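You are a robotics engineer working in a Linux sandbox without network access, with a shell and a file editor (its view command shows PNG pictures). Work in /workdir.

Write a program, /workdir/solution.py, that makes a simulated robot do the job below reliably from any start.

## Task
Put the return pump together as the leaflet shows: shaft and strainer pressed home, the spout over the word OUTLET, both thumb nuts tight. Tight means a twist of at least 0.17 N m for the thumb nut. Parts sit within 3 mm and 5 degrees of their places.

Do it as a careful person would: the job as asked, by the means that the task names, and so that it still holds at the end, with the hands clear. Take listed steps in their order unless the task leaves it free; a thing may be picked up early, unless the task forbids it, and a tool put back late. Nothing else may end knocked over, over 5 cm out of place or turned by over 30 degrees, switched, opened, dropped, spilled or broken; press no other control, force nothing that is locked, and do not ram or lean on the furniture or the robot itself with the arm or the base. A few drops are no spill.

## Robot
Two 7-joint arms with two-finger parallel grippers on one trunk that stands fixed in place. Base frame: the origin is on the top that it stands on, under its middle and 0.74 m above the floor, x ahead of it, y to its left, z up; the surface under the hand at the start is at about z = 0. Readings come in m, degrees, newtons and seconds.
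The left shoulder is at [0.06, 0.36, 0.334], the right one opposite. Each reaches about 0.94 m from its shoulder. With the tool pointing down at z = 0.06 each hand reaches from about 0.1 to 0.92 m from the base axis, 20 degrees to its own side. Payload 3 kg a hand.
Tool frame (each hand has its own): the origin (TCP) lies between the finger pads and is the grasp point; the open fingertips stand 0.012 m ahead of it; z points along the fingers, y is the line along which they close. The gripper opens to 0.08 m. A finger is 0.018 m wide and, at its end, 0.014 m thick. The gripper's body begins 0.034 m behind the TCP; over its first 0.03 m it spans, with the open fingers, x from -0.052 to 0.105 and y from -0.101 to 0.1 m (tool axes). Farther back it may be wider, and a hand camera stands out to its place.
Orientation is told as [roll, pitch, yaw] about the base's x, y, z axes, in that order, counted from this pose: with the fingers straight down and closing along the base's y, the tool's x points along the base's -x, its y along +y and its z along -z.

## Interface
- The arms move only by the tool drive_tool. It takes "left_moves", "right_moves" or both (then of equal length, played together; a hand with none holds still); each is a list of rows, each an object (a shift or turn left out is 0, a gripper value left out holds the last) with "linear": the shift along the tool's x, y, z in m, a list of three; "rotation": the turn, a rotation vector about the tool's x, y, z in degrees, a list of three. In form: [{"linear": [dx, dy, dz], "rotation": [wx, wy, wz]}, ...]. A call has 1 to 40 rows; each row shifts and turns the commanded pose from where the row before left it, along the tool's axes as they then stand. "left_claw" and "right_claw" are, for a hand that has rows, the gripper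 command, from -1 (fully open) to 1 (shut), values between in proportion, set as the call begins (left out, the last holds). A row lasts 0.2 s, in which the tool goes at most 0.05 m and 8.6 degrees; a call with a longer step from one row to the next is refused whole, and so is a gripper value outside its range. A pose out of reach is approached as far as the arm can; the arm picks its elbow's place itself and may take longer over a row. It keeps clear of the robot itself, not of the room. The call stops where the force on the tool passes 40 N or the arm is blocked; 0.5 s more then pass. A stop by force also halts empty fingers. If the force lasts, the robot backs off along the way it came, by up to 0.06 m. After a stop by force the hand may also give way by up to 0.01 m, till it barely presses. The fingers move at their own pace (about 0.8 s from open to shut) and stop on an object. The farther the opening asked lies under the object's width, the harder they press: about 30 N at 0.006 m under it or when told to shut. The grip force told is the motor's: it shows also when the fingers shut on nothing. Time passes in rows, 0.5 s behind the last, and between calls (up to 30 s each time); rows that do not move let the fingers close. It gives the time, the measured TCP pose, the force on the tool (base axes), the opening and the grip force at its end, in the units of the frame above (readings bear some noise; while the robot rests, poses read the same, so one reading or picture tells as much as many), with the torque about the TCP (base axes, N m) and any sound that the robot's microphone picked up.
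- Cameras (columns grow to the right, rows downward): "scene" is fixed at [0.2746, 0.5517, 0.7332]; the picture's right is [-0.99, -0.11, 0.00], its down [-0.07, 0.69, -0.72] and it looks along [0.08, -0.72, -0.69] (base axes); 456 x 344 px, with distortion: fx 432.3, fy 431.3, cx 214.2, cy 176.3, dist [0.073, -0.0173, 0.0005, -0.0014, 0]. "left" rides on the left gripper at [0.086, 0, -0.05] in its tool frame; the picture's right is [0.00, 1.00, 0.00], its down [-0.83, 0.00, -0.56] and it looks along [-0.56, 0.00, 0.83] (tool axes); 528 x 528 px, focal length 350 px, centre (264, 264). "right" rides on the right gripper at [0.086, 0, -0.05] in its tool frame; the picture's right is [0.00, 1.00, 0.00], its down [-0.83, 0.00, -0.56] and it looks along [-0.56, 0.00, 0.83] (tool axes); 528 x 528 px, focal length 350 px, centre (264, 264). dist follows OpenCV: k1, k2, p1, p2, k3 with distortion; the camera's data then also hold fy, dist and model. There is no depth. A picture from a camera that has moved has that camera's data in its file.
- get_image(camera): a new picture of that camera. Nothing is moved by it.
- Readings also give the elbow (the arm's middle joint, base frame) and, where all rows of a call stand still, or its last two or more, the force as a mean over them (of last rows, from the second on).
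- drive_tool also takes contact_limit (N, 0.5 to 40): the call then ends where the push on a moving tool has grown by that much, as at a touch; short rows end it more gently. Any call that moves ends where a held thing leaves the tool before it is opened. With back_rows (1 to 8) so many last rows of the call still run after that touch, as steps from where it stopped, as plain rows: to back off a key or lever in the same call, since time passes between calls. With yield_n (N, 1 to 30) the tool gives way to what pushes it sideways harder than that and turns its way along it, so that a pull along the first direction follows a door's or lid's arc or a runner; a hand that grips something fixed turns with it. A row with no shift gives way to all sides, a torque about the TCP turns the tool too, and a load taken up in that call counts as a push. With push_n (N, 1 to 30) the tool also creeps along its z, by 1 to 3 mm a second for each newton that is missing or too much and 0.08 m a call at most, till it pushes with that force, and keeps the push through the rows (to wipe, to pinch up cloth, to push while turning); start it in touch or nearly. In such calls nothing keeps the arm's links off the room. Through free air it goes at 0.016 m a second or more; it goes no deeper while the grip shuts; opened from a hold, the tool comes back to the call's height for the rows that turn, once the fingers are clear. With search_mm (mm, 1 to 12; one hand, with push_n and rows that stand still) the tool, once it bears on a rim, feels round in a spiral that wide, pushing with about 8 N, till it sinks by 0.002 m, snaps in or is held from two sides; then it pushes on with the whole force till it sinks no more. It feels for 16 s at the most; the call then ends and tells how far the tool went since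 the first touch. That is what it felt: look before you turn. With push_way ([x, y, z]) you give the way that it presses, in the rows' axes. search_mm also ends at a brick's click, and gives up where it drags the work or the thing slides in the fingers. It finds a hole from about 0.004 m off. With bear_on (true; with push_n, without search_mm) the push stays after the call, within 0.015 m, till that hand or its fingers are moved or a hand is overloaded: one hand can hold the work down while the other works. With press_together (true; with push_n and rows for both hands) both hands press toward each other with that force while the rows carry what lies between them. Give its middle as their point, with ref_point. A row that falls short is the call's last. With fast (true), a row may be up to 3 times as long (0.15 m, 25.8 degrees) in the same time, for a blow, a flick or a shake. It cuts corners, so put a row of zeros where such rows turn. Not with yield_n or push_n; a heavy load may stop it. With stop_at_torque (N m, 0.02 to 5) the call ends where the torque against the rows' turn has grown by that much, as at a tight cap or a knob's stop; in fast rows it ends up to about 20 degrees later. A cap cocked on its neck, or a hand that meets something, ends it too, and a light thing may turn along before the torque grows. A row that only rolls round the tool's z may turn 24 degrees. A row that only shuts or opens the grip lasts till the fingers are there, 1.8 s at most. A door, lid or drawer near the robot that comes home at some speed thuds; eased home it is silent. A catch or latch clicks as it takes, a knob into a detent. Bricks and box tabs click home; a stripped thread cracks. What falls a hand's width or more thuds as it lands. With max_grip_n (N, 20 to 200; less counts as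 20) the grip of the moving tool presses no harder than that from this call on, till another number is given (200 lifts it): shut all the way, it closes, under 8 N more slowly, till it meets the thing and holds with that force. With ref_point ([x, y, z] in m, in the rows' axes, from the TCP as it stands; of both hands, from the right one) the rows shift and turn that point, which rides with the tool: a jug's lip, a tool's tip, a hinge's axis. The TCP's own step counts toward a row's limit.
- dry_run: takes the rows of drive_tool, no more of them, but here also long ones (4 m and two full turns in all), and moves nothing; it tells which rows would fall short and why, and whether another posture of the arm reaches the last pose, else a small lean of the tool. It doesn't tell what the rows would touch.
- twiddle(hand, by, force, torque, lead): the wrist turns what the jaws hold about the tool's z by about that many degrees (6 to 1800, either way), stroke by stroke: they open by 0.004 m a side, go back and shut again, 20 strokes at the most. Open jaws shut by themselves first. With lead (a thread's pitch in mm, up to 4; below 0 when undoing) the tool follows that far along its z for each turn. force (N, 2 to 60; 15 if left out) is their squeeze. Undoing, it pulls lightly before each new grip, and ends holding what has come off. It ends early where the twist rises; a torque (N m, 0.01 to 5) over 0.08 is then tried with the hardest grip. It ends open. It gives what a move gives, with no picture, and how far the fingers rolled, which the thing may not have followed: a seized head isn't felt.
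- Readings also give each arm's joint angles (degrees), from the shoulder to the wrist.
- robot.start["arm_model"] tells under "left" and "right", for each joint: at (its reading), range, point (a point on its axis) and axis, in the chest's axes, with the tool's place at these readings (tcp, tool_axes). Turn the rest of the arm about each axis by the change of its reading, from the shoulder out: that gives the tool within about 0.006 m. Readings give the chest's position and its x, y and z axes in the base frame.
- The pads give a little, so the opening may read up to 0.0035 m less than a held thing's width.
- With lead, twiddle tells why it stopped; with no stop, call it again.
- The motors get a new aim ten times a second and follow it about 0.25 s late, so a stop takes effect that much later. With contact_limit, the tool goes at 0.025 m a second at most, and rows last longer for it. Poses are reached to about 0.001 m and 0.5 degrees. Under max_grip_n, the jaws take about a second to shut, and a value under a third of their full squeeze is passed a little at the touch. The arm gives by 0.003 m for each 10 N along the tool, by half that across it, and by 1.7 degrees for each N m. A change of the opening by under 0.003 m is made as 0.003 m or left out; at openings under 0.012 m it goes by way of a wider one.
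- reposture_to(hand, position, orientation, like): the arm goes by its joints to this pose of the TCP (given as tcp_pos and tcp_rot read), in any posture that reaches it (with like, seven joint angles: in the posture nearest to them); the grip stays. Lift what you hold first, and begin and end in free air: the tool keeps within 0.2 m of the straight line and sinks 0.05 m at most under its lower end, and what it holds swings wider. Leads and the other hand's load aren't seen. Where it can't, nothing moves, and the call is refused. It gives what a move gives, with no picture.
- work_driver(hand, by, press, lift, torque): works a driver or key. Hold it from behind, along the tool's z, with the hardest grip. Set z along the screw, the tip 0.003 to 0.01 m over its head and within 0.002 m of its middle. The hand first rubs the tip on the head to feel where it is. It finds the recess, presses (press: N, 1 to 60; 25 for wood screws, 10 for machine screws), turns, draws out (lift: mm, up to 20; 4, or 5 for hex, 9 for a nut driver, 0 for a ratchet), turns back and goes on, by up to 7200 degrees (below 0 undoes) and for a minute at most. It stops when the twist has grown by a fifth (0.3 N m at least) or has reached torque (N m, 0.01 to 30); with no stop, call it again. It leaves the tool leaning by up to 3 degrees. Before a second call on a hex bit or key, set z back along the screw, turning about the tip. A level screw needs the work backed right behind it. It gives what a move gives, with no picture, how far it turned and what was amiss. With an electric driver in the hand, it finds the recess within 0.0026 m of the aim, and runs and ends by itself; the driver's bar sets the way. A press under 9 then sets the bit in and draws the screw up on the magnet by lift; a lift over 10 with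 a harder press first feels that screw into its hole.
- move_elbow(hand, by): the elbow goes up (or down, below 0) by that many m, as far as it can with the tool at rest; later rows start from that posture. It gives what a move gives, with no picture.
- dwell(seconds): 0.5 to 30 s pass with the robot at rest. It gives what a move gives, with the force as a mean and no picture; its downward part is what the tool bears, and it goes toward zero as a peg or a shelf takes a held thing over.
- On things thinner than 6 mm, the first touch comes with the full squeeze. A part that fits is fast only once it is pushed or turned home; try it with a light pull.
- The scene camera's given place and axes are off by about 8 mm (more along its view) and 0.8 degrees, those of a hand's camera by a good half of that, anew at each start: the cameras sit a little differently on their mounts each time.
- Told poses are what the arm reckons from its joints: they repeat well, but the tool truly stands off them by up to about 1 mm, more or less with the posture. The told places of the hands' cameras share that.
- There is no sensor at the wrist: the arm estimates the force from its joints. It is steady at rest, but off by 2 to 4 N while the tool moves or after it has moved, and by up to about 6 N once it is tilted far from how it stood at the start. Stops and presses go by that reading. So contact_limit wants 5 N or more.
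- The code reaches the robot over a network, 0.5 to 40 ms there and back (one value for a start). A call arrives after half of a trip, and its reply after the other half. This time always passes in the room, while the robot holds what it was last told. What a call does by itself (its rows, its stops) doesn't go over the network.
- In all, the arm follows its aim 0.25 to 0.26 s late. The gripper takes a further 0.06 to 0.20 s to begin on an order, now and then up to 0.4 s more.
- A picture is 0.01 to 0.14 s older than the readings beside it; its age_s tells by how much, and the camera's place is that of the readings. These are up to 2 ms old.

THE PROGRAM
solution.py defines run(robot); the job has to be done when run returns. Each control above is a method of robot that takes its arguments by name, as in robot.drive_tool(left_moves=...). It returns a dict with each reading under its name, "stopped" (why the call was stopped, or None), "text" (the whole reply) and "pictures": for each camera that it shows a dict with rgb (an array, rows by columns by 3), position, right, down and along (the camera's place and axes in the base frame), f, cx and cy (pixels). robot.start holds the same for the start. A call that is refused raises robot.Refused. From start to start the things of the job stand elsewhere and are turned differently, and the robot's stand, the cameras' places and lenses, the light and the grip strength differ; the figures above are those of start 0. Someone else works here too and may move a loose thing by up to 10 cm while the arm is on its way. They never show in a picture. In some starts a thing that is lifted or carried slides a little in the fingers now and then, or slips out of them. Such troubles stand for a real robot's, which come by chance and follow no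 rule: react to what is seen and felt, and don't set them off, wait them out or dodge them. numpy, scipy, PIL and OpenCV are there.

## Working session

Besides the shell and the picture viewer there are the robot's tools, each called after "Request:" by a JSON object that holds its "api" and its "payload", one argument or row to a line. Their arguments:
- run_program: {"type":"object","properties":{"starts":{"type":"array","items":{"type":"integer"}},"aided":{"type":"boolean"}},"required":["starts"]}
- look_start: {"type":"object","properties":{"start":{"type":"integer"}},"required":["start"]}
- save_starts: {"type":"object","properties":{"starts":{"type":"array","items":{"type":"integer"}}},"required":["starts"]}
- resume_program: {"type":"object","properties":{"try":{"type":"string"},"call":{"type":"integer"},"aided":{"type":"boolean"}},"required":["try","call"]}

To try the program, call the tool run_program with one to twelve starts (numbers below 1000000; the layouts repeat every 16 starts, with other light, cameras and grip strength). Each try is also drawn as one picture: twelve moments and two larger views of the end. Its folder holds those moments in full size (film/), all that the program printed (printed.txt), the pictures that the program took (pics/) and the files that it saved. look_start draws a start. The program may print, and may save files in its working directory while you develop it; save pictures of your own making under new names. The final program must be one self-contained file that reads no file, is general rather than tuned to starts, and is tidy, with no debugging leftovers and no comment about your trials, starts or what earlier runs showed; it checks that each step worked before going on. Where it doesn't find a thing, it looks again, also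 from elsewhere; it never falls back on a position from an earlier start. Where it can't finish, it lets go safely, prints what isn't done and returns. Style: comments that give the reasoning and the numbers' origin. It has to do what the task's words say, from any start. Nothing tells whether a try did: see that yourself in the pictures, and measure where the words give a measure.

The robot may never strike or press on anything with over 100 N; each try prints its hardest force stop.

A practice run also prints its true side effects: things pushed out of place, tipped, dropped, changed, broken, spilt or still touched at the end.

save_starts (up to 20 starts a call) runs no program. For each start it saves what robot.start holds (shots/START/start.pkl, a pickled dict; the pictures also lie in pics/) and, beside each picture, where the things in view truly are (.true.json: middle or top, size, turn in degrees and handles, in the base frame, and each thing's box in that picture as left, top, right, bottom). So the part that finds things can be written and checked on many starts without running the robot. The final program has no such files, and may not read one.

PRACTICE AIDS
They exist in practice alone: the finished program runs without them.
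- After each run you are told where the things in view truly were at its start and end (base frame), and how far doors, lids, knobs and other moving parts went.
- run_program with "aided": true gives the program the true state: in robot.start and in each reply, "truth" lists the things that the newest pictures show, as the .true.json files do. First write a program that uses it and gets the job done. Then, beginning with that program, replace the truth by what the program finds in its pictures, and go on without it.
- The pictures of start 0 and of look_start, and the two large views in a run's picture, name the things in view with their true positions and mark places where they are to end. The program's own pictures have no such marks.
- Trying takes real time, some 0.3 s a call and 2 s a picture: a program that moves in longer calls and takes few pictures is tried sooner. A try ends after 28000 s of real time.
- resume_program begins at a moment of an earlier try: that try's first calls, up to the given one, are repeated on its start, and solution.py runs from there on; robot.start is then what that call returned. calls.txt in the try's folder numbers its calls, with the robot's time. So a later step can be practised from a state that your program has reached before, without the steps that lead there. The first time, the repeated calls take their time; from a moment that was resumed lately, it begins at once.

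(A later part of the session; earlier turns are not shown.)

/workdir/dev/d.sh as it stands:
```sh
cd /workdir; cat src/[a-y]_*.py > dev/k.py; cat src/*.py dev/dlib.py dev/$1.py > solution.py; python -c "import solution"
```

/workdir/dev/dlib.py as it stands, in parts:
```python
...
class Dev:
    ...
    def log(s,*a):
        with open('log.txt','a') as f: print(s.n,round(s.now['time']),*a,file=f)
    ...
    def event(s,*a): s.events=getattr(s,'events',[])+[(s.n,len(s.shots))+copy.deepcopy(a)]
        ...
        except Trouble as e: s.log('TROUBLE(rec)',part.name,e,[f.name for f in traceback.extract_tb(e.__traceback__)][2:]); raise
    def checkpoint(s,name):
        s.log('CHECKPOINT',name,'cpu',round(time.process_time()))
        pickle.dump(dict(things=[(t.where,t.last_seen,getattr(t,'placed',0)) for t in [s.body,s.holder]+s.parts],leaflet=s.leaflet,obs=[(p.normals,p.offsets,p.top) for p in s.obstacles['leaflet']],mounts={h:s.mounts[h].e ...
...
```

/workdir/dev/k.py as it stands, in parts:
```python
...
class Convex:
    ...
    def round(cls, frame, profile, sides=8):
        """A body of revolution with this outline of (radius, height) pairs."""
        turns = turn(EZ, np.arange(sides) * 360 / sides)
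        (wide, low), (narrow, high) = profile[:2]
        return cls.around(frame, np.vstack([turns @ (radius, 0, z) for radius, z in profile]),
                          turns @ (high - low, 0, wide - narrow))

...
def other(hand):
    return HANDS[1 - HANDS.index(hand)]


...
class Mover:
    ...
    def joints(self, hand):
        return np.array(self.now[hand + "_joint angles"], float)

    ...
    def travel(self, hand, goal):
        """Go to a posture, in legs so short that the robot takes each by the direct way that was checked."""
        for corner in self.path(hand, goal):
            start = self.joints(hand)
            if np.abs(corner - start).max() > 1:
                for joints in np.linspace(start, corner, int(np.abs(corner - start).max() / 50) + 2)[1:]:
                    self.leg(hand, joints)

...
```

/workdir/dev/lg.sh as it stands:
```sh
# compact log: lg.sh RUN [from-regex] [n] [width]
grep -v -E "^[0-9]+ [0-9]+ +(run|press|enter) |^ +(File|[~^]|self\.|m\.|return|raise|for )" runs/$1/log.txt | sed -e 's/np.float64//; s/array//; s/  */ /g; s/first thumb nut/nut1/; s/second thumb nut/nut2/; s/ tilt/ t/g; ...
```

Request:
{"api": "run_program", "payload": {
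  "starts": [16,17,18,19,20,21,22,23,24,25]
}}

```text
start 16: the program ran to its end; ended at 1245 s after 847 calls; force stops 0; side effects: none; picture: runs/052_start16/film.png
truly, at the start (base frame, m): impeller middle [0.296, 0.044, 0.033], turned -42.0 degrees; orange seal ring middle [0.145, 0.077, 0.021], turned -74.0 degrees; blue pump cover middle [0.142, -0.193, 0.021], turned 61.0 degrees; thumb nut middle [0.285, -0.353, 0.013], turned 62.0 degrees; thumb nut middle [0.237, -0.427, 0.013], turned 158.0 degrees; intake strainer middle [0.447, -0.345, 0.018], turned 138.0 degrees; leaflet middle [0.577, -0.037, 0.133], turned -106.0 degrees
truly, at the end (base frame, m): blue pump cover middle [0.274, -0.12, 0.109], turned -91.0 degrees; thumb nut middle [0.29, -0.074, 0.111], turned 79.0 degrees; thumb nut middle [0.29, -0.166, 0.111], turned -132.0 degrees; intake strainer middle [0.29, -0.12, 0.138], turned 39.0 degrees; leaflet middle [0.577, -0.037, 0.133], turned -106.0 degrees; pump parts holder middle [0.138, 0.106, 0.014], turned -74.0 degrees
The pump is assembled.

start 17: the program ran to its end; ended at 1198 s after 854 calls; force stops 0; side effects: none; picture: runs/052_start17/film.png
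truly, at the start (base frame, m): impeller middle [0.459, 0.158, 0.033], turned 159.0 degrees; blue pump cover middle [0.392, -0.161, 0.021], turned 116.0 degrees; thumb nut middle [0.248, -0.341, 0.013], turned 43.0 degrees; thumb nut middle [0.398, -0.494, 0.013], turned -46.0 degrees; intake strainer middle [0.224, -0.225, 0.018], turned 157.0 degrees; leaflet middle [0.578, -0.157, 0.133], turned -91.0 degrees
truly, at the end (base frame, m): blue pump cover middle [0.274, -0.02, 0.109], turned -90.0 degrees; thumb nut middle [0.29, -0.066, 0.111], turned -160.0 degrees; thumb nut middle [0.29, 0.026, 0.111], turned 61.0 degrees; intake strainer middle [0.291, -0.02, 0.138], turned 38.0 degrees; leaflet middle [0.578, -0.157, 0.133], turned -91.0 degrees
The pump is assembled.

start 18: the program ran to its end; ended at 1187 s after 798 calls; force stops 0; side effects: none; picture: runs/052_start18/film.png
truly, at the start (base frame, m): impeller middle [0.207, 0.318, 0.033], turned 159.0 degrees; orange seal ring middle [0.353, 0.368, 0.021], turned -109.0 degrees; blue pump cover middle [0.215, -0.24, 0.021], turned 131.0 degrees; ceramic shaft middle [0.384, 0.456, 0.051], turned -109.0 degrees; thumb nut middle [0.24, -0.003, 0.013], turned 83.0 degrees; thumb nut middle [0.084, -0.039, 0.013], turned 64.0 degrees; intake strainer middle [0.373, -0.022, 0.018], turned 35.0 degrees; leaflet middle [0.62, 0.069, 0.133], turned -95.0 degrees; pump parts holder middle [0.365, 0.401, 0.014], turned -109.0 degrees
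truly, at the end (base frame, m): orange seal ring middle [0.29, 0.18, 0.086], turned -150.0 degrees; blue pump cover middle [0.274, 0.18, 0.109], turned -89.0 degrees; thumb nut middle [0.29, 0.134, 0.111], turned -154.0 degrees; thumb nut middle [0.29, 0.226, 0.111], turned 40.0 degrees; intake strainer middle [0.29, 0.18, 0.138], turned -29.0 degrees; pump parts holder middle [0.365, 0.401, 0.014], turned -109.0 degrees; leaflet middle [0.62, 0.069, 0.133], turned -95.0 degrees
The pump is assembled.

start 19: the program ran to its end; ended at 550 s after 324 calls; force stops 0; side effects: rp seal is still touched; picture: runs/052_start19/film.png
truly, at the start (base frame, m): orange seal ring middle [0.153, 0.472, 0.021], turned -116.0 degrees; blue pump cover middle [0.294, -0.034, 0.021], turned 11.0 degrees; ceramic shaft middle [0.194, 0.555, 0.051], turned -116.0 degrees; thumb nut middle [0.369, -0.19, 0.013], turned 103.0 degrees; thumb nut middle [0.27, -0.142, 0.013], turned 19.0 degrees; intake strainer middle [0.191, -0.249, 0.018], turned 74.0 degrees; pump parts holder middle [0.168, 0.503, 0.014], turned -116.0 degrees
truly, at the end (base frame, m): impeller middle [0.29, 0.18, 0.075], turned -131.0 degrees; orange seal ring middle [0.289, 0.18, 0.124], turned -145.0 degrees; blue pump cover middle [0.294, -0.034, 0.021], turned 11.0 degrees; ceramic shaft middle [0.29, 0.18, 0.071], turned 130.0 degrees; thumb nut middle [0.369, -0.19, 0.013], turned 103.0 degrees; thumb nut middle [0.27, -0.142, 0.013], turned 19.0 degrees; intake strainer middle [0.191, -0.249, 0.018], turned 74.0 degrees; leaflet middle [0.512, 0.311, 0.133], turned -85.0 degrees; pump parts holder middle [0.168, 0.504, 0.014], turned -116.0 degrees
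seal ring: no clear way for the right arm
seal ring: the right hand did not arrive: out of reach
seal ring: the right hand did not arrive: out of reach
seal ring: there is no place to put it down
seal ring: there is no place to put it down
seal ring: there is no place to put it down
seal ring: there is no place to put it down
seal ring: there is no place to put it down
seal ring: there is no place to put it down
seal ring: there is no place to put it down
seal ring: there is no place to put it down
Stopped: the seal ring could not be fitted
Stopped: there is no place to put it down
Not done: seal ring not fitted, cover not fitted, first thumb nut not fitted, second thumb nut not fitted, strainer not fitted, first thumb nut not tight, second thumb nut not tight

start 20: the program ran to its end; ended at 1282 s after 878 calls; force stops 0; side effects: none; picture: runs/052_start20/film.png
truly, at the start (base frame, m): impeller middle [0.221, 0.069, 0.033], turned -158.0 degrees; orange seal ring middle [0.128, 0.135, 0.021], turned -83.0 degrees; blue pump cover middle [0.144, -0.094, 0.021], turned 12.0 degrees; ceramic shaft middle [0.117, 0.227, 0.051], turned -83.0 degrees; thumb nut middle [0.203, -0.211, 0.013], turned 101.0 degrees; thumb nut middle [0.216, -0.279, 0.013], turned 35.0 degrees; intake strainer middle [0.35, -0.423, 0.018], turned 14.0 degrees; leaflet middle [0.65, -0.04, 0.133], turned -82.0 degrees
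truly, at the end (base frame, m): impeller middle [0.29, -0.12, 0.075], turned 128.0 degrees; orange seal ring middle [0.291, -0.119, 0.086], turned 1.0 degrees; blue pump cover middle [0.274, -0.12, 0.109], turned -91.0 degrees; ceramic shaft middle [0.29, -0.12, 0.071], turned -43.0 degrees; thumb nut middle [0.29, -0.166, 0.111], turned 177.0 degrees; thumb nut middle [0.29, -0.074, 0.111], turned 90.0 degrees; intake strainer middle [0.29, -0.12, 0.138], turned -30.0 degrees; leaflet middle [0.65, -0.04, 0.133], turned -82.0 degrees; pump parts holder middle [0.124, 0.17, 0.014], turned -83.0 degrees
strainer: the right arm did not arrive: None
The pump is assembled.

start 21: the program ran to its end; ended at 1202 s after 819 calls; force stops 0; side effects: none; picture: runs/052_start21/film.png
truly, at the start (base frame, m): impeller middle [0.353, 0.256, 0.033], turned 103.0 degrees; orange seal ring middle [0.215, 0.32, 0.021], turned -85.0 degrees; blue pump cover middle [0.437, -0.024, 0.021], turned -79.0 degrees; ceramic shaft middle [0.207, 0.413, 0.051], turned -85.0 degrees; thumb nut middle [0.168, 0.04, 0.013], turned 136.0 degrees; thumb nut middle [0.36, -0.229, 0.013], turned 160.0 degrees; intake strainer middle [0.281, -0.266, 0.018], turned 120.0 degrees; leaflet middle [0.62, -0.053, 0.133], turned -93.0 degrees
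truly, at the end (base frame, m): blue pump cover middle [0.273, 0.03, 0.109], turned -90.0 degrees; thumb nut middle [0.29, 0.076, 0.111], turned 41.0 degrees; thumb nut middle [0.29, -0.016, 0.111], turned -130.0 degrees; intake strainer middle [0.29, 0.03, 0.138], turned -31.0 degrees; leaflet middle [0.62, -0.053, 0.133], turned -93.0 degrees; pump parts holder middle [0.212, 0.355, 0.014], turned -85.0 degrees
strainer: the fingers did not get hold of it
strainer: the fingers did not get hold of it
The pump is assembled.

start 22: the program ran to its end; ended at 1431 s after 985 calls; force stops 0; side effects: none; picture: runs/052_start22/film.png
truly, at the start (base frame, m): impeller middle [0.341, 0.344, 0.033], turned 67.0 degrees; orange seal ring middle [0.109, 0.509, 0.021], turned -74.0 degrees; blue pump cover middle [0.215, -0.058, 0.021], turned 116.0 degrees; ceramic shaft middle [0.084, 0.599, 0.051], turned -74.0 degrees; thumb nut middle [0.368, 0.276, 0.013], turned 126.0 degrees; thumb nut middle [0.339, 0.104, 0.013], turned -36.0 degrees; intake strainer middle [0.109, -0.053, 0.018], turned 175.0 degrees; leaflet middle [0.552, 0.276, 0.133], turned -92.0 degrees
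truly, at the end (base frame, m): blue pump cover middle [0.225, 0.229, 0.109], turned -90.0 degrees; thumb nut middle [0.24, 0.184, 0.111], turned -175.0 degrees; thumb nut middle [0.24, 0.276, 0.111], turned 16.0 degrees; intake strainer middle [0.241, 0.229, 0.138], turned -34.0 degrees; leaflet middle [0.552, 0.276, 0.133], turned -92.0 degrees; pump parts holder middle [0.1, 0.543, 0.014], turned -75.0 degrees
seal ring: the left hand did not arrive: stopped in row 3 (left hand): the held thing left the tool; the commanded pose is now the measured one
first thumb nut: the left hand did not arrive: stopped in row 5 (left hand): the held thing left the tool; the commanded pose is now the measured one
The pump is assembled.

start 23: the program ran to its end; ended at 1531 s after 1008 calls; force stops 0; side effects: none; picture: runs/052_start23/film.png
truly, at the start (base frame, m): impeller middle [0.28, 0.238, 0.033], turned 44.0 degrees; orange seal ring middle [0.373, 0.315, 0.021], turned -104.0 degrees; blue pump cover middle [0.19, -0.033, 0.021], turned -95.0 degrees; ceramic shaft middle [0.396, 0.405, 0.051], turned -104.0 degrees; thumb nut middle [0.25, -0.134, 0.013], turned 48.0 degrees; thumb nut middle [0.162, 0.083, 0.013], turned 65.0 degrees; intake strainer middle [0.28, -0.051, 0.018], turned -111.0 degrees; leaflet middle [0.518, 0.004, 0.133], turned -73.0 degrees; pump parts holder middle [0.382, 0.349, 0.014], turned -104.0 degrees
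truly, at the end (base frame, m): blue pump cover middle [0.275, 0.08, 0.109], turned -90.0 degrees; thumb nut middle [0.29, 0.126, 0.111], turned 89.0 degrees; thumb nut middle [0.29, 0.034, 0.111], turned -161.0 degrees; intake strainer middle [0.291, 0.08, 0.138], turned -103.0 degrees; leaflet middle [0.518, 0.004, 0.133], turned -73.0 degrees; pump parts holder middle [0.382, 0.349, 0.014], turned -104.0 degrees
impeller: the fingers did not get hold of it
The pump is assembled.

start 24: the program ran to its end; ended at 1269 s after 890 calls; force stops 0; side effects: none; picture: runs/052_start24/film.png
truly, at the start (base frame, m): impeller middle [0.072, 0.196, 0.033], turned -87.0 degrees; orange seal ring middle [0.185, 0.201, 0.021], turned -75.0 degrees; blue pump cover middle [0.341, -0.436, 0.021], turned -163.0 degrees; ceramic shaft middle [0.161, 0.291, 0.051], turned -75.0 degrees; thumb nut middle [0.158, -0.215, 0.013], turned 54.0 degrees; thumb nut middle [0.355, -0.187, 0.013], turned 105.0 degrees; intake strainer middle [0.338, -0.129, 0.018], turned -6.0 degrees; leaflet middle [0.553, -0.038, 0.133], turned -70.0 degrees
truly, at the end (base frame, m): blue pump cover middle [0.275, -0.019, 0.109], turned -90.0 degrees; thumb nut middle [0.29, 0.026, 0.111], turned 83.0 degrees; thumb nut middle [0.29, -0.066, 0.111], turned -161.0 degrees; intake strainer middle [0.291, -0.02, 0.138], turned -39.0 degrees; leaflet middle [0.553, -0.038, 0.133], turned -70.0 degrees; pump parts holder middle [0.175, 0.234, 0.014], turned -75.0 degrees
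strainer: the fingers did not get hold of it
The pump is assembled.

start 25: the program ran to its end; ended at 1210 s after 827 calls; force stops 0; side effects: none; picture: runs/052_start25/film.png
truly, at the start (base frame, m): impeller middle [0.118, -0.134, 0.033], turned 90.0 degrees; orange seal ring middle [0.166, 0.077, 0.021], turned -77.0 degrees; blue pump cover middle [0.287, -0.634, 0.021], turned -84.0 degrees; ceramic shaft middle [0.144, 0.168, 0.051], turned -77.0 degrees; thumb nut middle [0.423, -0.126, 0.013], turned -90.0 degrees; thumb nut middle [0.24, -0.372, 0.013], turned -4.0 degrees; intake strainer middle [0.372, -0.494, 0.018], turned 12.0 degrees; leaflet middle [0.653, -0.169, 0.133], turned -100.0 degrees
truly, at the end (base frame, m): impeller middle [0.29, -0.22, 0.075], turned 101.0 degrees; blue pump cover middle [0.274, -0.221, 0.109], turned -90.0 degrees; ceramic shaft middle [0.29, -0.22, 0.071], turned -41.0 degrees; thumb nut middle [0.29, -0.174, 0.111], turned 69.0 degrees; thumb nut middle [0.29, -0.266, 0.111], turned 81.0 degrees; intake strainer middle [0.29, -0.221, 0.138], turned 30.0 degrees; leaflet middle [0.653, -0.169, 0.133], turned -100.0 degrees; pump parts holder middle [0.157, 0.111, 0.014], turned -77.0 degrees
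The pump is assembled.
```

View /workdir/runs/052_start19/film.png

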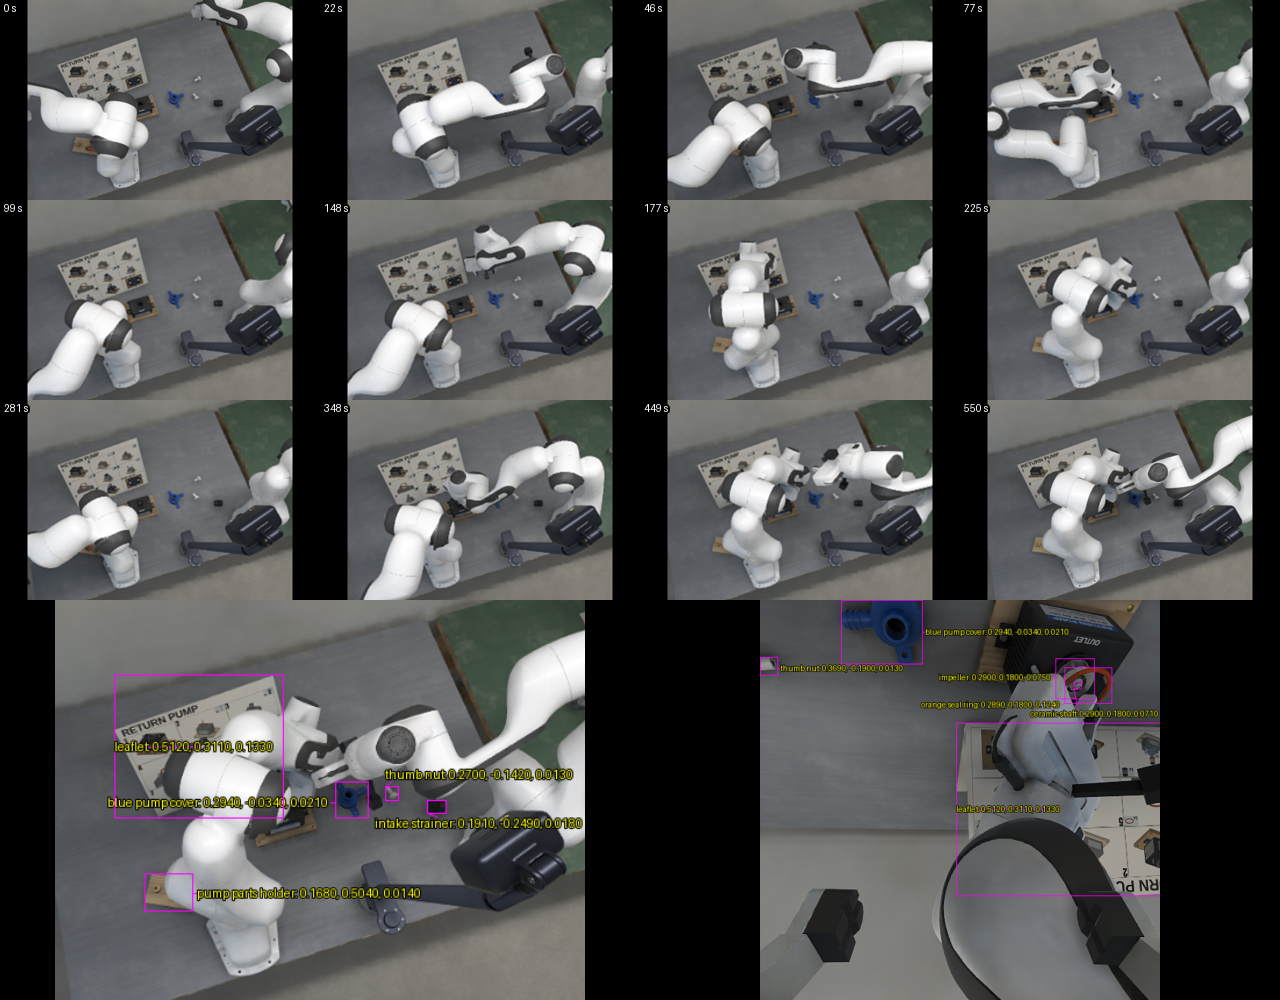

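```bash
cd /workdir; ls runs/052_start19/pics | tail -22 | tr '\n' ' '; sed -n '205,300p' runs/052_start19/calls.txt | cut -c1-170
```

```text
218_right.json 218_right.png 230_right.json 230_right.png 271_right.json 271_right.png 280_left.json 280_left.png 284_left.json 284_left.png 296_left.json 296_left.png 307_right.json 307_right.png 327_left.json 327_left.png 337_right.json 337_right.png 352_left.json 352_left.png 361_right.json 361_right.png 205 333.2 s drive_tool
206 334.6 s drive_tool
207 335.9 s drive_tool
208 338.0 s drive_tool
209 340.1 s drive_tool
210 342.1 s drive_tool
211 344.0 s drive_tool
212 345.9 s drive_tool
213 347.8 s drive_tool
214 349.9 s drive_tool
215 351.9 s drive_tool
216 354.0 s drive_tool
217 356.1 s drive_tool
218 358.2 s drive_tool
219 360.4 s drive_tool
220 362.3 s drive_tool
221 364.2 s drive_tool
222 366.1 s drive_tool
223 367.4 s drive_tool
224 368.8 s drive_tool
225 370.1 s drive_tool
226 371.4 s drive_tool
227 372.7 s drive_tool
228 374.3 s drive_tool
229 375.6 s drive_tool
230 376.9 s drive_tool
231 379.2 s drive_tool
232 380.1 s drive_tool
233 380.2 s dry_run
234 381.9 s drive_tool
235 381.9 s get_image
236 403.2 s reposture_to
237 405.2 s reposture_to
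238 407.4 s reposture_to
239 409.3 s reposture_to
240 412.2 s reposture_to
241 414.9 s reposture_to
242 415.6 s drive_tool
243 415.6 s get_image
244 417.0 s drive_tool
245 417.0 s dry_run
246 418.3 s drive_tool
247 418.3 s get_image
248 423.4 s drive_tool
249 424.3 s drive_tool
250 425.4 s drive_tool
251 425.5 s dry_run
252 428.4 s drive_tool
253 428.4 s dry_run
254 433.1 s drive_tool
255 433.1 s dry_run
256 433.9 s drive_tool
257 435.6 s drive_tool
258 435.6 s get_image
259 442.1 s reposture_to
260 444.7 s reposture_to
261 446.6 s reposture_to
262 448.6 s reposture_to
263 449.7 s reposture_to
264 450.9 s reposture_to
265 452.0 s reposture_to
266 453.0 s reposture_to
267 454.1 s drive_tool
268 454.2 s get_image
269 467.8 s reposture_to
270 469.0 s reposture_to
271 470.0 s reposture_to
272 470.7 s drive_tool
273 472.5 s reposture_to
274 473.5 s reposture_to
275 475.4 s reposture_to
276 478.0 s reposture_to
277 480.7 s reposture_to
278 480.7 s dry_run
279 482.0 s drive_tool
280 482.0 s dry_run
281 482.8 s drive_tool
282 484.5 s drive_tool
283 484.5 s get_image
284 490.6 s reposture_to
285 492.4 s reposture_to
286 494.1 s reposture_to
287 495.7 s reposture_to
288 497.4 s reposture_to
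289 499.0 s reposture_to
290 500.4 s reposture_to
291 501.1 s drive_tool
292 501.1 s get_image
293 507.0 s reposture_to
294 508.6 s reposture_to
295 509.9 s reposture_to
296 512.0 s reposture_to
297 514.2 s reposture_to
298 516.4 s reposture_to
299 517.9 s drive_tool
300 520.9 s drive_tool
```

```bash
cd /workdir && python - <<'EOF'
s=open('dev/dlib.py').read()
s=s.replace('''    def checkpoint(s,name):''','''    def travel(s,hand,goal):
        try: return super().travel(hand,goal)
        except Trouble as e:
            s.log('  TRAVELFAIL',hand,e,'goal',np.round(goal),'L',s.joints('left'),'R',s.joints('right')); s.event('travelfail',hand,goal,s.joints('left'),s.joints('right'),s.load); raise
    def leg(s,hand,joints,halve=2):
        a=s.joints(hand)
        try: return super().leg(hand,joints,halve)
        finally:
            if np.abs(s.joints(hand)-joints).max()>12: s.log('  LEG',hand,halve,'from',a.round(),'to',joints.round(),'got',s.joints(hand).round(),'other',s.joints(other(hand)).round())
    def checkpoint(s,name):''')
open('dev/dlib.py','w').write(s)
EOF
sh dev/d.sh x5
```

```text
(no output)
```

Request:
{"api": "run_program", "payload": {
  "starts": [19,20,21,23,24],
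  "aided": true
}}

```text
start 19: the program ran to its end; ended at 1341 s after 889 calls; force stops 0; side effects: none; picture: runs/053_start19/film.png
truly, at the start (base frame, m): orange seal ring middle [0.153, 0.472, 0.021], turned -116.0 degrees; blue pump cover middle [0.294, -0.034, 0.021], turned 11.0 degrees; ceramic shaft middle [0.194, 0.555, 0.051], turned -116.0 degrees; thumb nut middle [0.369, -0.19, 0.013], turned 103.0 degrees; thumb nut middle [0.27, -0.142, 0.013], turned 19.0 degrees; intake strainer middle [0.191, -0.249, 0.018], turned 74.0 degrees; pump parts holder middle [0.168, 0.503, 0.014], turned -116.0 degrees
truly, at the end (base frame, m): blue pump cover middle [0.275, 0.18, 0.109], turned -90.0 degrees; thumb nut middle [0.29, 0.134, 0.111], turned -127.0 degrees; thumb nut middle [0.29, 0.226, 0.111], turned 64.0 degrees; intake strainer middle [0.291, 0.18, 0.138], turned -30.0 degrees; leaflet middle [0.512, 0.311, 0.133], turned -85.0 degrees; pump parts holder middle [0.168, 0.504, 0.014], turned -116.0 degrees
done

start 20: the program ran to its end; ended at 1087 s after 781 calls; force stops 0; side effects: none; picture: runs/053_start20/film.png
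truly, at the start (base frame, m): impeller middle [0.221, 0.069, 0.033], turned -158.0 degrees; orange seal ring middle [0.128, 0.135, 0.021], turned -83.0 degrees; blue pump cover middle [0.144, -0.094, 0.021], turned 12.0 degrees; ceramic shaft middle [0.117, 0.227, 0.051], turned -83.0 degrees; thumb nut middle [0.203, -0.211, 0.013], turned 101.0 degrees; thumb nut middle [0.216, -0.279, 0.013], turned 35.0 degrees; intake strainer middle [0.35, -0.423, 0.018], turned 14.0 degrees; leaflet middle [0.65, -0.04, 0.133], turned -82.0 degrees
truly, at the end (base frame, m): blue pump cover middle [0.274, -0.12, 0.109], turned -90.0 degrees; thumb nut middle [0.437, -0.156, 0.011], turned -171.0 degrees; thumb nut middle [0.29, -0.074, 0.112], turned -126.0 degrees; intake strainer middle [0.35, -0.423, 0.018], turned 14.0 degrees; leaflet middle [0.65, -0.04, 0.133], turned -82.0 degrees
second thumb nut: the left arm did not arrive: None
second thumb nut: the left hand did not arrive: out of reach
second thumb nut: the left hand did not arrive: out of reach
second thumb nut: the left arm did not arrive: None
second thumb nut: the left arm did not arrive: None
second thumb nut: the left arm did not arrive: None
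second thumb nut: the left arm did not arrive: None
second thumb nut: the left arm did not arrive: None
second thumb nut: the left arm did not arrive: None
second thumb nut: the left hand did not arrive: out of reach
second thumb nut: the left arm did not arrive: None
FAILED Trouble('the second thumb nut could not be fitted')
['second thumb nut not fitted', 'strainer not fitted', 'first thumb nut not tight', 'second thumb nut not tight']

start 21: the program ran to its end; ended at 1167 s after 800 calls; force stops 0; side effects: none; picture: runs/053_start21/film.png
truly, at the start (base frame, m): impeller middle [0.353, 0.256, 0.033], turned 103.0 degrees; orange seal ring middle [0.215, 0.32, 0.021], turned -85.0 degrees; blue pump cover middle [0.437, -0.024, 0.021], turned -79.0 degrees; ceramic shaft middle [0.207, 0.413, 0.051], turned -85.0 degrees; thumb nut middle [0.168, 0.04, 0.013], turned 136.0 degrees; thumb nut middle [0.36, -0.229, 0.013], turned 160.0 degrees; intake strainer middle [0.281, -0.266, 0.018], turned 120.0 degrees; leaflet middle [0.62, -0.053, 0.133], turned -93.0 degrees
truly, at the end (base frame, m): blue pump cover middle [0.274, 0.03, 0.109], turned -91.0 degrees; thumb nut middle [0.29, 0.076, 0.111], turned 56.0 degrees; thumb nut middle [0.29, -0.016, 0.111], turned -132.0 degrees; intake strainer middle [0.291, 0.03, 0.138], turned 22.0 degrees; leaflet middle [0.62, -0.053, 0.133], turned -93.0 degrees; pump parts holder middle [0.212, 0.355, 0.014], turned -85.0 degrees
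strainer: the fingers did not get hold of it
done

start 23: the program ran to its end; ended at 1316 s after 897 calls; force stops 0; side effects: none; picture: runs/053_start23/film.png
truly, at the start (base frame, m): impeller middle [0.28, 0.238, 0.033], turned 44.0 degrees; orange seal ring middle [0.373, 0.315, 0.021], turned -104.0 degrees; blue pump cover middle [0.19, -0.033, 0.021], turned -95.0 degrees; ceramic shaft middle [0.396, 0.405, 0.051], turned -104.0 degrees; thumb nut middle [0.25, -0.134, 0.013], turned 48.0 degrees; thumb nut middle [0.162, 0.083, 0.013], turned 65.0 degrees; intake strainer middle [0.28, -0.051, 0.018], turned -111.0 degrees; leaflet middle [0.518, 0.004, 0.133], turned -73.0 degrees; pump parts holder middle [0.382, 0.349, 0.014], turned -104.0 degrees
truly, at the end (base frame, m): blue pump cover middle [0.274, 0.079, 0.109], turned -90.0 degrees; thumb nut middle [0.29, 0.126, 0.111], turned 86.0 degrees; thumb nut middle [0.29, 0.034, 0.111], turned -168.0 degrees; intake strainer middle [0.29, 0.079, 0.138], turned -92.0 degrees; leaflet middle [0.518, 0.004, 0.133], turned -73.0 degrees; pump parts holder middle [0.382, 0.349, 0.014], turned -104.0 degrees
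done

start 24: the program ran to its end; ended at 4779 s after 2915 calls; force stops 0; side effects: none; picture: runs/053_start24/film.png
truly, at the start (base frame, m): impeller middle [0.072, 0.196, 0.033], turned -87.0 degrees; orange seal ring middle [0.185, 0.201, 0.021], turned -75.0 degrees; blue pump cover middle [0.341, -0.436, 0.021], turned -163.0 degrees; ceramic shaft middle [0.161, 0.291, 0.051], turned -75.0 degrees; thumb nut middle [0.158, -0.215, 0.013], turned 54.0 degrees; thumb nut middle [0.355, -0.187, 0.013], turned 105.0 degrees; intake strainer middle [0.338, -0.129, 0.018], turned -6.0 degrees; leaflet middle [0.553, -0.038, 0.133], turned -70.0 degrees
truly, at the end (base frame, m): impeller middle [0.002, 0.229, 0.016], turned -118.0 degrees; orange seal ring middle [0.184, 0.2, 0.021], turned -75.0 degrees; blue pump cover middle [0.341, -0.436, 0.021], turned -163.0 degrees; ceramic shaft middle [0.29, -0.02, 0.071], turned -59.0 degrees; thumb nut middle [0.158, -0.215, 0.013], turned 54.0 degrees; thumb nut middle [0.355, -0.187, 0.013], turned 105.0 degrees; intake strainer middle [0.338, -0.129, 0.018], turned -6.0 degrees; pump parts holder middle [0.175, 0.234, 0.014], turned -75.0 degrees; leaflet middle [0.553, -0.038, 0.133], turned -70.0 degrees
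impeller: the impeller was not found
impeller: the impeller was not found
impeller: the impeller was not found
impeller: the impeller was not found
impeller: the impeller was not found
impeller: the impeller was not found
impeller: the impeller was not found
impeller: the impeller was not found
impeller: the impeller was not found
impeller: the impeller was not found
impeller: the impeller was not found
FAILED Trouble('the impeller could not be fitted')
['impeller not fitted', 'seal ring not fitted', 'cover not fitted', 'first thumb nut not fitted', 'second thumb nut not fitted', 'strainer not fitted', 'first thumb nut not tight', 'second thumb nut not tight']
```

```bash
cd /workdir && sh dev/lg.sh 053_start20 "CHECKPOINT 4d" 60 250
```

```text
460 751 CHECKPOINT 4d cpu 87
460 751 PLAN nut2 [ 201.2 -212.1 10.9] ((5.1), 'left', 'tilt', 83, 'camera down', 'w', 58, '', 'relay', ([ 296. , -300. , 12.4]))
465 765 refit nut2 0.82 est [ 202.1 -211. 10.9] t 82.8 | err [0.9 0. 2.1] t 90 z [0.0, 0.025] shot 44
469 768 refit nut2 0.69 est [ 201.9 -212. 10.9] t 82.8 | err [1.1 1. 2.1] t 90 z [0.0, 0.025] shot 45
471 774 shut left 0.0364 [ 204.1 -222.1 12.2]
474 777 TAKE gap 0.0364
482 789 ! left [ 324.1 -300.2 16. ] F ('inst', [2.0, 0.9, 2.0]) T 0.0 gap 0.0364 stopped in row 27 (left hand): the force on the tool changed by as much as was asked; the 
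487 793 refit nut2 0.43 est [ 316.3 -295.5 12.4] t 90.0 | err [ 1.7 0.5 -1.4] t 77 z [-0.008, 0.029] shot 46
487 793 spot nut2 est [ 318.9 -294.5 10.9] t 77.0 | err [-0.9 -0.5 0.1] t 77 z [-0.008, 0.029]
487 793 PLAN nut2 [ 318.9 -294.5 10.9] ((2.1), 'left', 'tilt', 60, 'camera up', 'w', 25, '', '', ([ 288.7, -165.6, 99.8]))
491 800 refit nut2 0.67 est [ 319.3 -294.6 10.9] t 77.0 | err [-1.3 -0.4 0.1] t 77 z [-0.008, 0.029] shot 47
495 803 refit nut2 0.37 est [ 319.4 -294.9 10.9] t 77.0 | err [-1.4 -0.1 0.1] t 77 z [-0.008, 0.029] shot 48
497 809 shut left 0.0234 [ 331. -295.2 14.8]
500 812 TAKE gap 0.0234
506 819 REFUSED reposture_to reposture_to was refused: it found no way there; nothing moved
508 821 REFUSED reposture_to reposture_to was refused: it found no way there; nothing moved
510 823 REFUSED reposture_to reposture_to was refused: it found no way there; nothing moved
511 824 LEG left 0 from [ 50. 69. 52. 53. -50. 137. -2.] to [ 57. 64. 35. 54. -39. 133. -7.] got [ 47. 77. 65. 51. -61. 143. 2.] other [-131. -15. -4. 125. -1. 70. 1.]
512 824 dry : row 1 (row 1: the arm would meet the other arm; short by 0.014 m and 2.0 degrees; another posture of the arm reaches the last pose)
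512 824 REFUSED reposture_to reposture_to was refused: it found no way there; nothing moved
513 824 LEG left 0 from [ 47. 77. 65. 51. -61. 143. 2.] to [ 64. 59. 18. 55. -29. 128. -12.] got [ 45. 77. 68. 51. -63. 144. 3.] other [-131. -15. -4. 125. -1. 70. 1.]
513 824 LEG left 1 from [ 55. 63. 36. 54. -39. 132. -6.] to [ 64. 59. 18. 55. -29. 128. -12.] got [ 45. 77. 68. 51. -63. 144. 3.] other [-131. -15. -4. 125. -1. 70. 1.]
513 824 LEG left 2 from [ 69. 51. -4. 68. -2. 97. -65.] to [ 73. 56. 0. 57. -18. 124. -19.] got [ 45. 77. 68. 51. -63. 144. 3.] other [-131. -15. -4. 125. -1. 70. 1.]
513 824 TRAVELFAIL left the left arm did not arrive: None goal [ 73. 56. 0. 57. -18. 124. -19.] L [ 45.3 77.2 68.4 51.2 -63.3 143.6 2.7] R [-131.4 -15.1 -4.4 125.1 -1.1 70. 0.8]
513 824 TROUBLE nut2 the left arm did not arrive: None ['mount', 'carry', 'go', 'travel', 'travel', 'leg', 'leg', 'leg', 'leg', 'leg', 'leg']
515 826 REFUSED reposture_to reposture_to was refused: it found no way there; nothing moved
516 826 dry : row 1, 2 (row 1: the arm would meet the other arm; short by 0.005 m and 1.0 degrees; no clear posture reaches the last pose from here; it does with the tool turned by [-15.
516 826 REFUSED reposture_to reposture_to was refused: it found no way there; nothing moved
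518 828 LEG left 1 from [ 47. 84. 80. 46. -74. 144. -4.] to [ 51. 75. 60. 48. -57. 137. -8.] got [ 47. 84. 79. 46. -73. 144. -4.] other [-131. -15. -4. 125. -1. 70. 1.]
518 828 LEG left 2 from [ 45. 77. 68. 51. -63. 144. 3.] to [ 56. 67. 40. 49. -41. 131. -12.] got [ 47. 84. 79. 46. -73. 144. -4.] other [-131. -15. -4. 125. -1. 70. 1.]
518 828 TRAVELFAIL left the left hand did not arrive: out of reach goal [ 73. 56. 0. 57. -18. 124. -19.] L [ 46.9 83.6 79.4 46.1 -73.3 143.9 -3.5] R [-131.4 -15.1 -4.4 125.1 -1.1 70. 0.8]
518 828 TROUBLE nut2 the left hand did not arrive: out of reach ['mount', 'carry', 'go', 'travel', 'travel', 'leg', 'leg', 'leg', 'leg', 'leg', 'leg', 'glide']
519 828 dry : row 1, 2 (row 1: the arm would meet the other arm; short by 0.009 m and 3.0 degrees; no clear posture reaches the last pose from here; it does with the tool turned by [-15.
519 828 REFUSED reposture_to reposture_to was refused: it found no way there; nothing moved
520 828 dry : row 1, 2, 3, 4 (row 1: the arm would meet the other arm; short by 0.005 m and 2.0 degrees; no clear posture reaches the last pose from here; it does with the tool turned by
520 828 REFUSED reposture_to reposture_to was refused: it found no way there; nothing moved
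521 828 dry : row 1 (row 1: the arm would meet the other arm; short by 0.003 m and 1.0 degrees; no clear posture reaches the last pose from here; it does with the tool turned by [-15.0, 
521 828 REFUSED reposture_to reposture_to was refused: it found no way there; nothing moved
522 829 ! OOR [ 46.9 83.6 79.4 46.1 -73.3 143.9 -3.5] ['left hand out of reach, approached as far as the arm can: row 1 (row 1: the arm would meet the other arm; short by 0.009 m and 3.0 degrees)']
522 829 LEG left 1 from [ 47. 84. 79. 46. -73. 144. -4.] to [ 51. 75. 62. 48. -60. 141. -9.] got [ 47. 84. 79. 46. -73. 144. -4.] other [-131. -15. -4. 125. -1. 70. 1.]
522 829 LEG left 2 from [ 47. 84. 79. 46. -73. 144. -4.] to [ 54. 66. 45. 51. -46. 137. -14.] got [ 47. 84. 79. 46. -73. 144. -4.] other [-131. -15. -4. 125. -1. 70. 1.]
522 829 TRAVELFAIL left the left hand did not arrive: out of reach goal [ 73. 56. 0. 57. -18. 124. -19.] L [ 46.9 83.6 79.4 46.1 -73.3 143.9 -3.5] R [-131.4 -15.1 -4.4 125.1 -1.1 70. 0.8]
522 829 TROUBLE nut2 the left hand did not arrive: out of reach ['mount', 'carry', 'go', 'travel', 'travel', 'leg', 'leg', 'leg', 'leg', 'leg', 'leg', 'glide']
540 855 refit nut2 0.64 est [ 436.8 -185.4 10.9] t 77.0 | err [-0.8 -0.6 0.1] t 77 z [-0.008, 0.029] shot 49
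540 855 PLAN nut2 [ 436.8 -185.4 10.9] ((1.9), 'left', 'tilt', 60, 'camera up', 'w', 25, '', '', ([ 288.7, -165.6, 99.8]))
543 858 refit nut2 0.66 est [ 436.9 -185.2 10.9] t 77.0 | err [-0.9 -0.8 0.1] t 77 z [-0.008, 0.029] shot 50
543 858 refit strainer 1.0 est [ 350.6 -422.4 17.8] t 90.9 | err [-0.6 -0.6 0.2] t 90 z [0.0, 0.036] shot 50
547 860 refit nut2 0.39 est [ 437.3 -185.1 11.1] t 77.0 | err [-1.3 -0.9 -0.1] t 77 z [-0.008, 0.029] shot 51
549 867 shut left 0.0234 [ 442.5 -175. 14.4]
552 870 TAKE gap 0.0234
558 878 REFUSED reposture_to reposture_to was refused: it found no way there; nothing moved
560 879 REFUSED reposture_to reposture_to was refused: it found no way there; nothing moved
562 881 REFUSED reposture_to reposture_to was refused: it found no way there; nothing moved
563 882 LEG left 0 from [ 49. 69. 51. 53. -50. 137. -2.] to [ 56. 64. 35. 54. -39. 133. -7.] got [ 47. 76. 65. 52. -61. 143. 2.] other [-131. -15. -5. 125. -1. 70. 1.]
564 882 dry : row 1 (row 1: the arm would meet the other arm; short by 0.013 m and 2.0 degrees; another posture of the arm reaches the last pose)
564 882 REFUSED reposture_to reposture_to was refused: it found no way there; nothing moved
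565 882 LEG left 0 from [ 47. 76. 65. 52. -61. 143. 2.] to [ 64. 59. 19. 56. -29. 128. -12.] got [ 46. 76. 65. 52. -60. 142. 2.] other [-131. -15. -5. 125. -1. 70. 1.]
565 882 LEG left 1 from [ 54. 62. 37. 54. -40. 132. -6.] to [ 64. 59. 19. 56. -29. 128. -12.] got [ 46. 76. 65. 52. -60. 142. 2.] other [-131. -15. -5. 125. -1. 70. 1.]
565 882 LEG left 2 from [ 65. 48. -5. 73. 7. 90. -50.] to [ 73. 56. 0. 57. -18. 124. -19.] got [ 46. 76. 65. 52. -60. 142. 2.] other [-131. -15. -5. 125. -1. 70. 1.]
565 882 TRAVELFAIL left the left arm did not arrive: None goal [ 73. 56. 0. 57. -18. 124. -19.] L [ 45.9 75.5 64.8 51.7 -60.4 142.1 1.9] R [-131.2 -15.1 -4.6 125.1 -1.2 70. 0.8]
```

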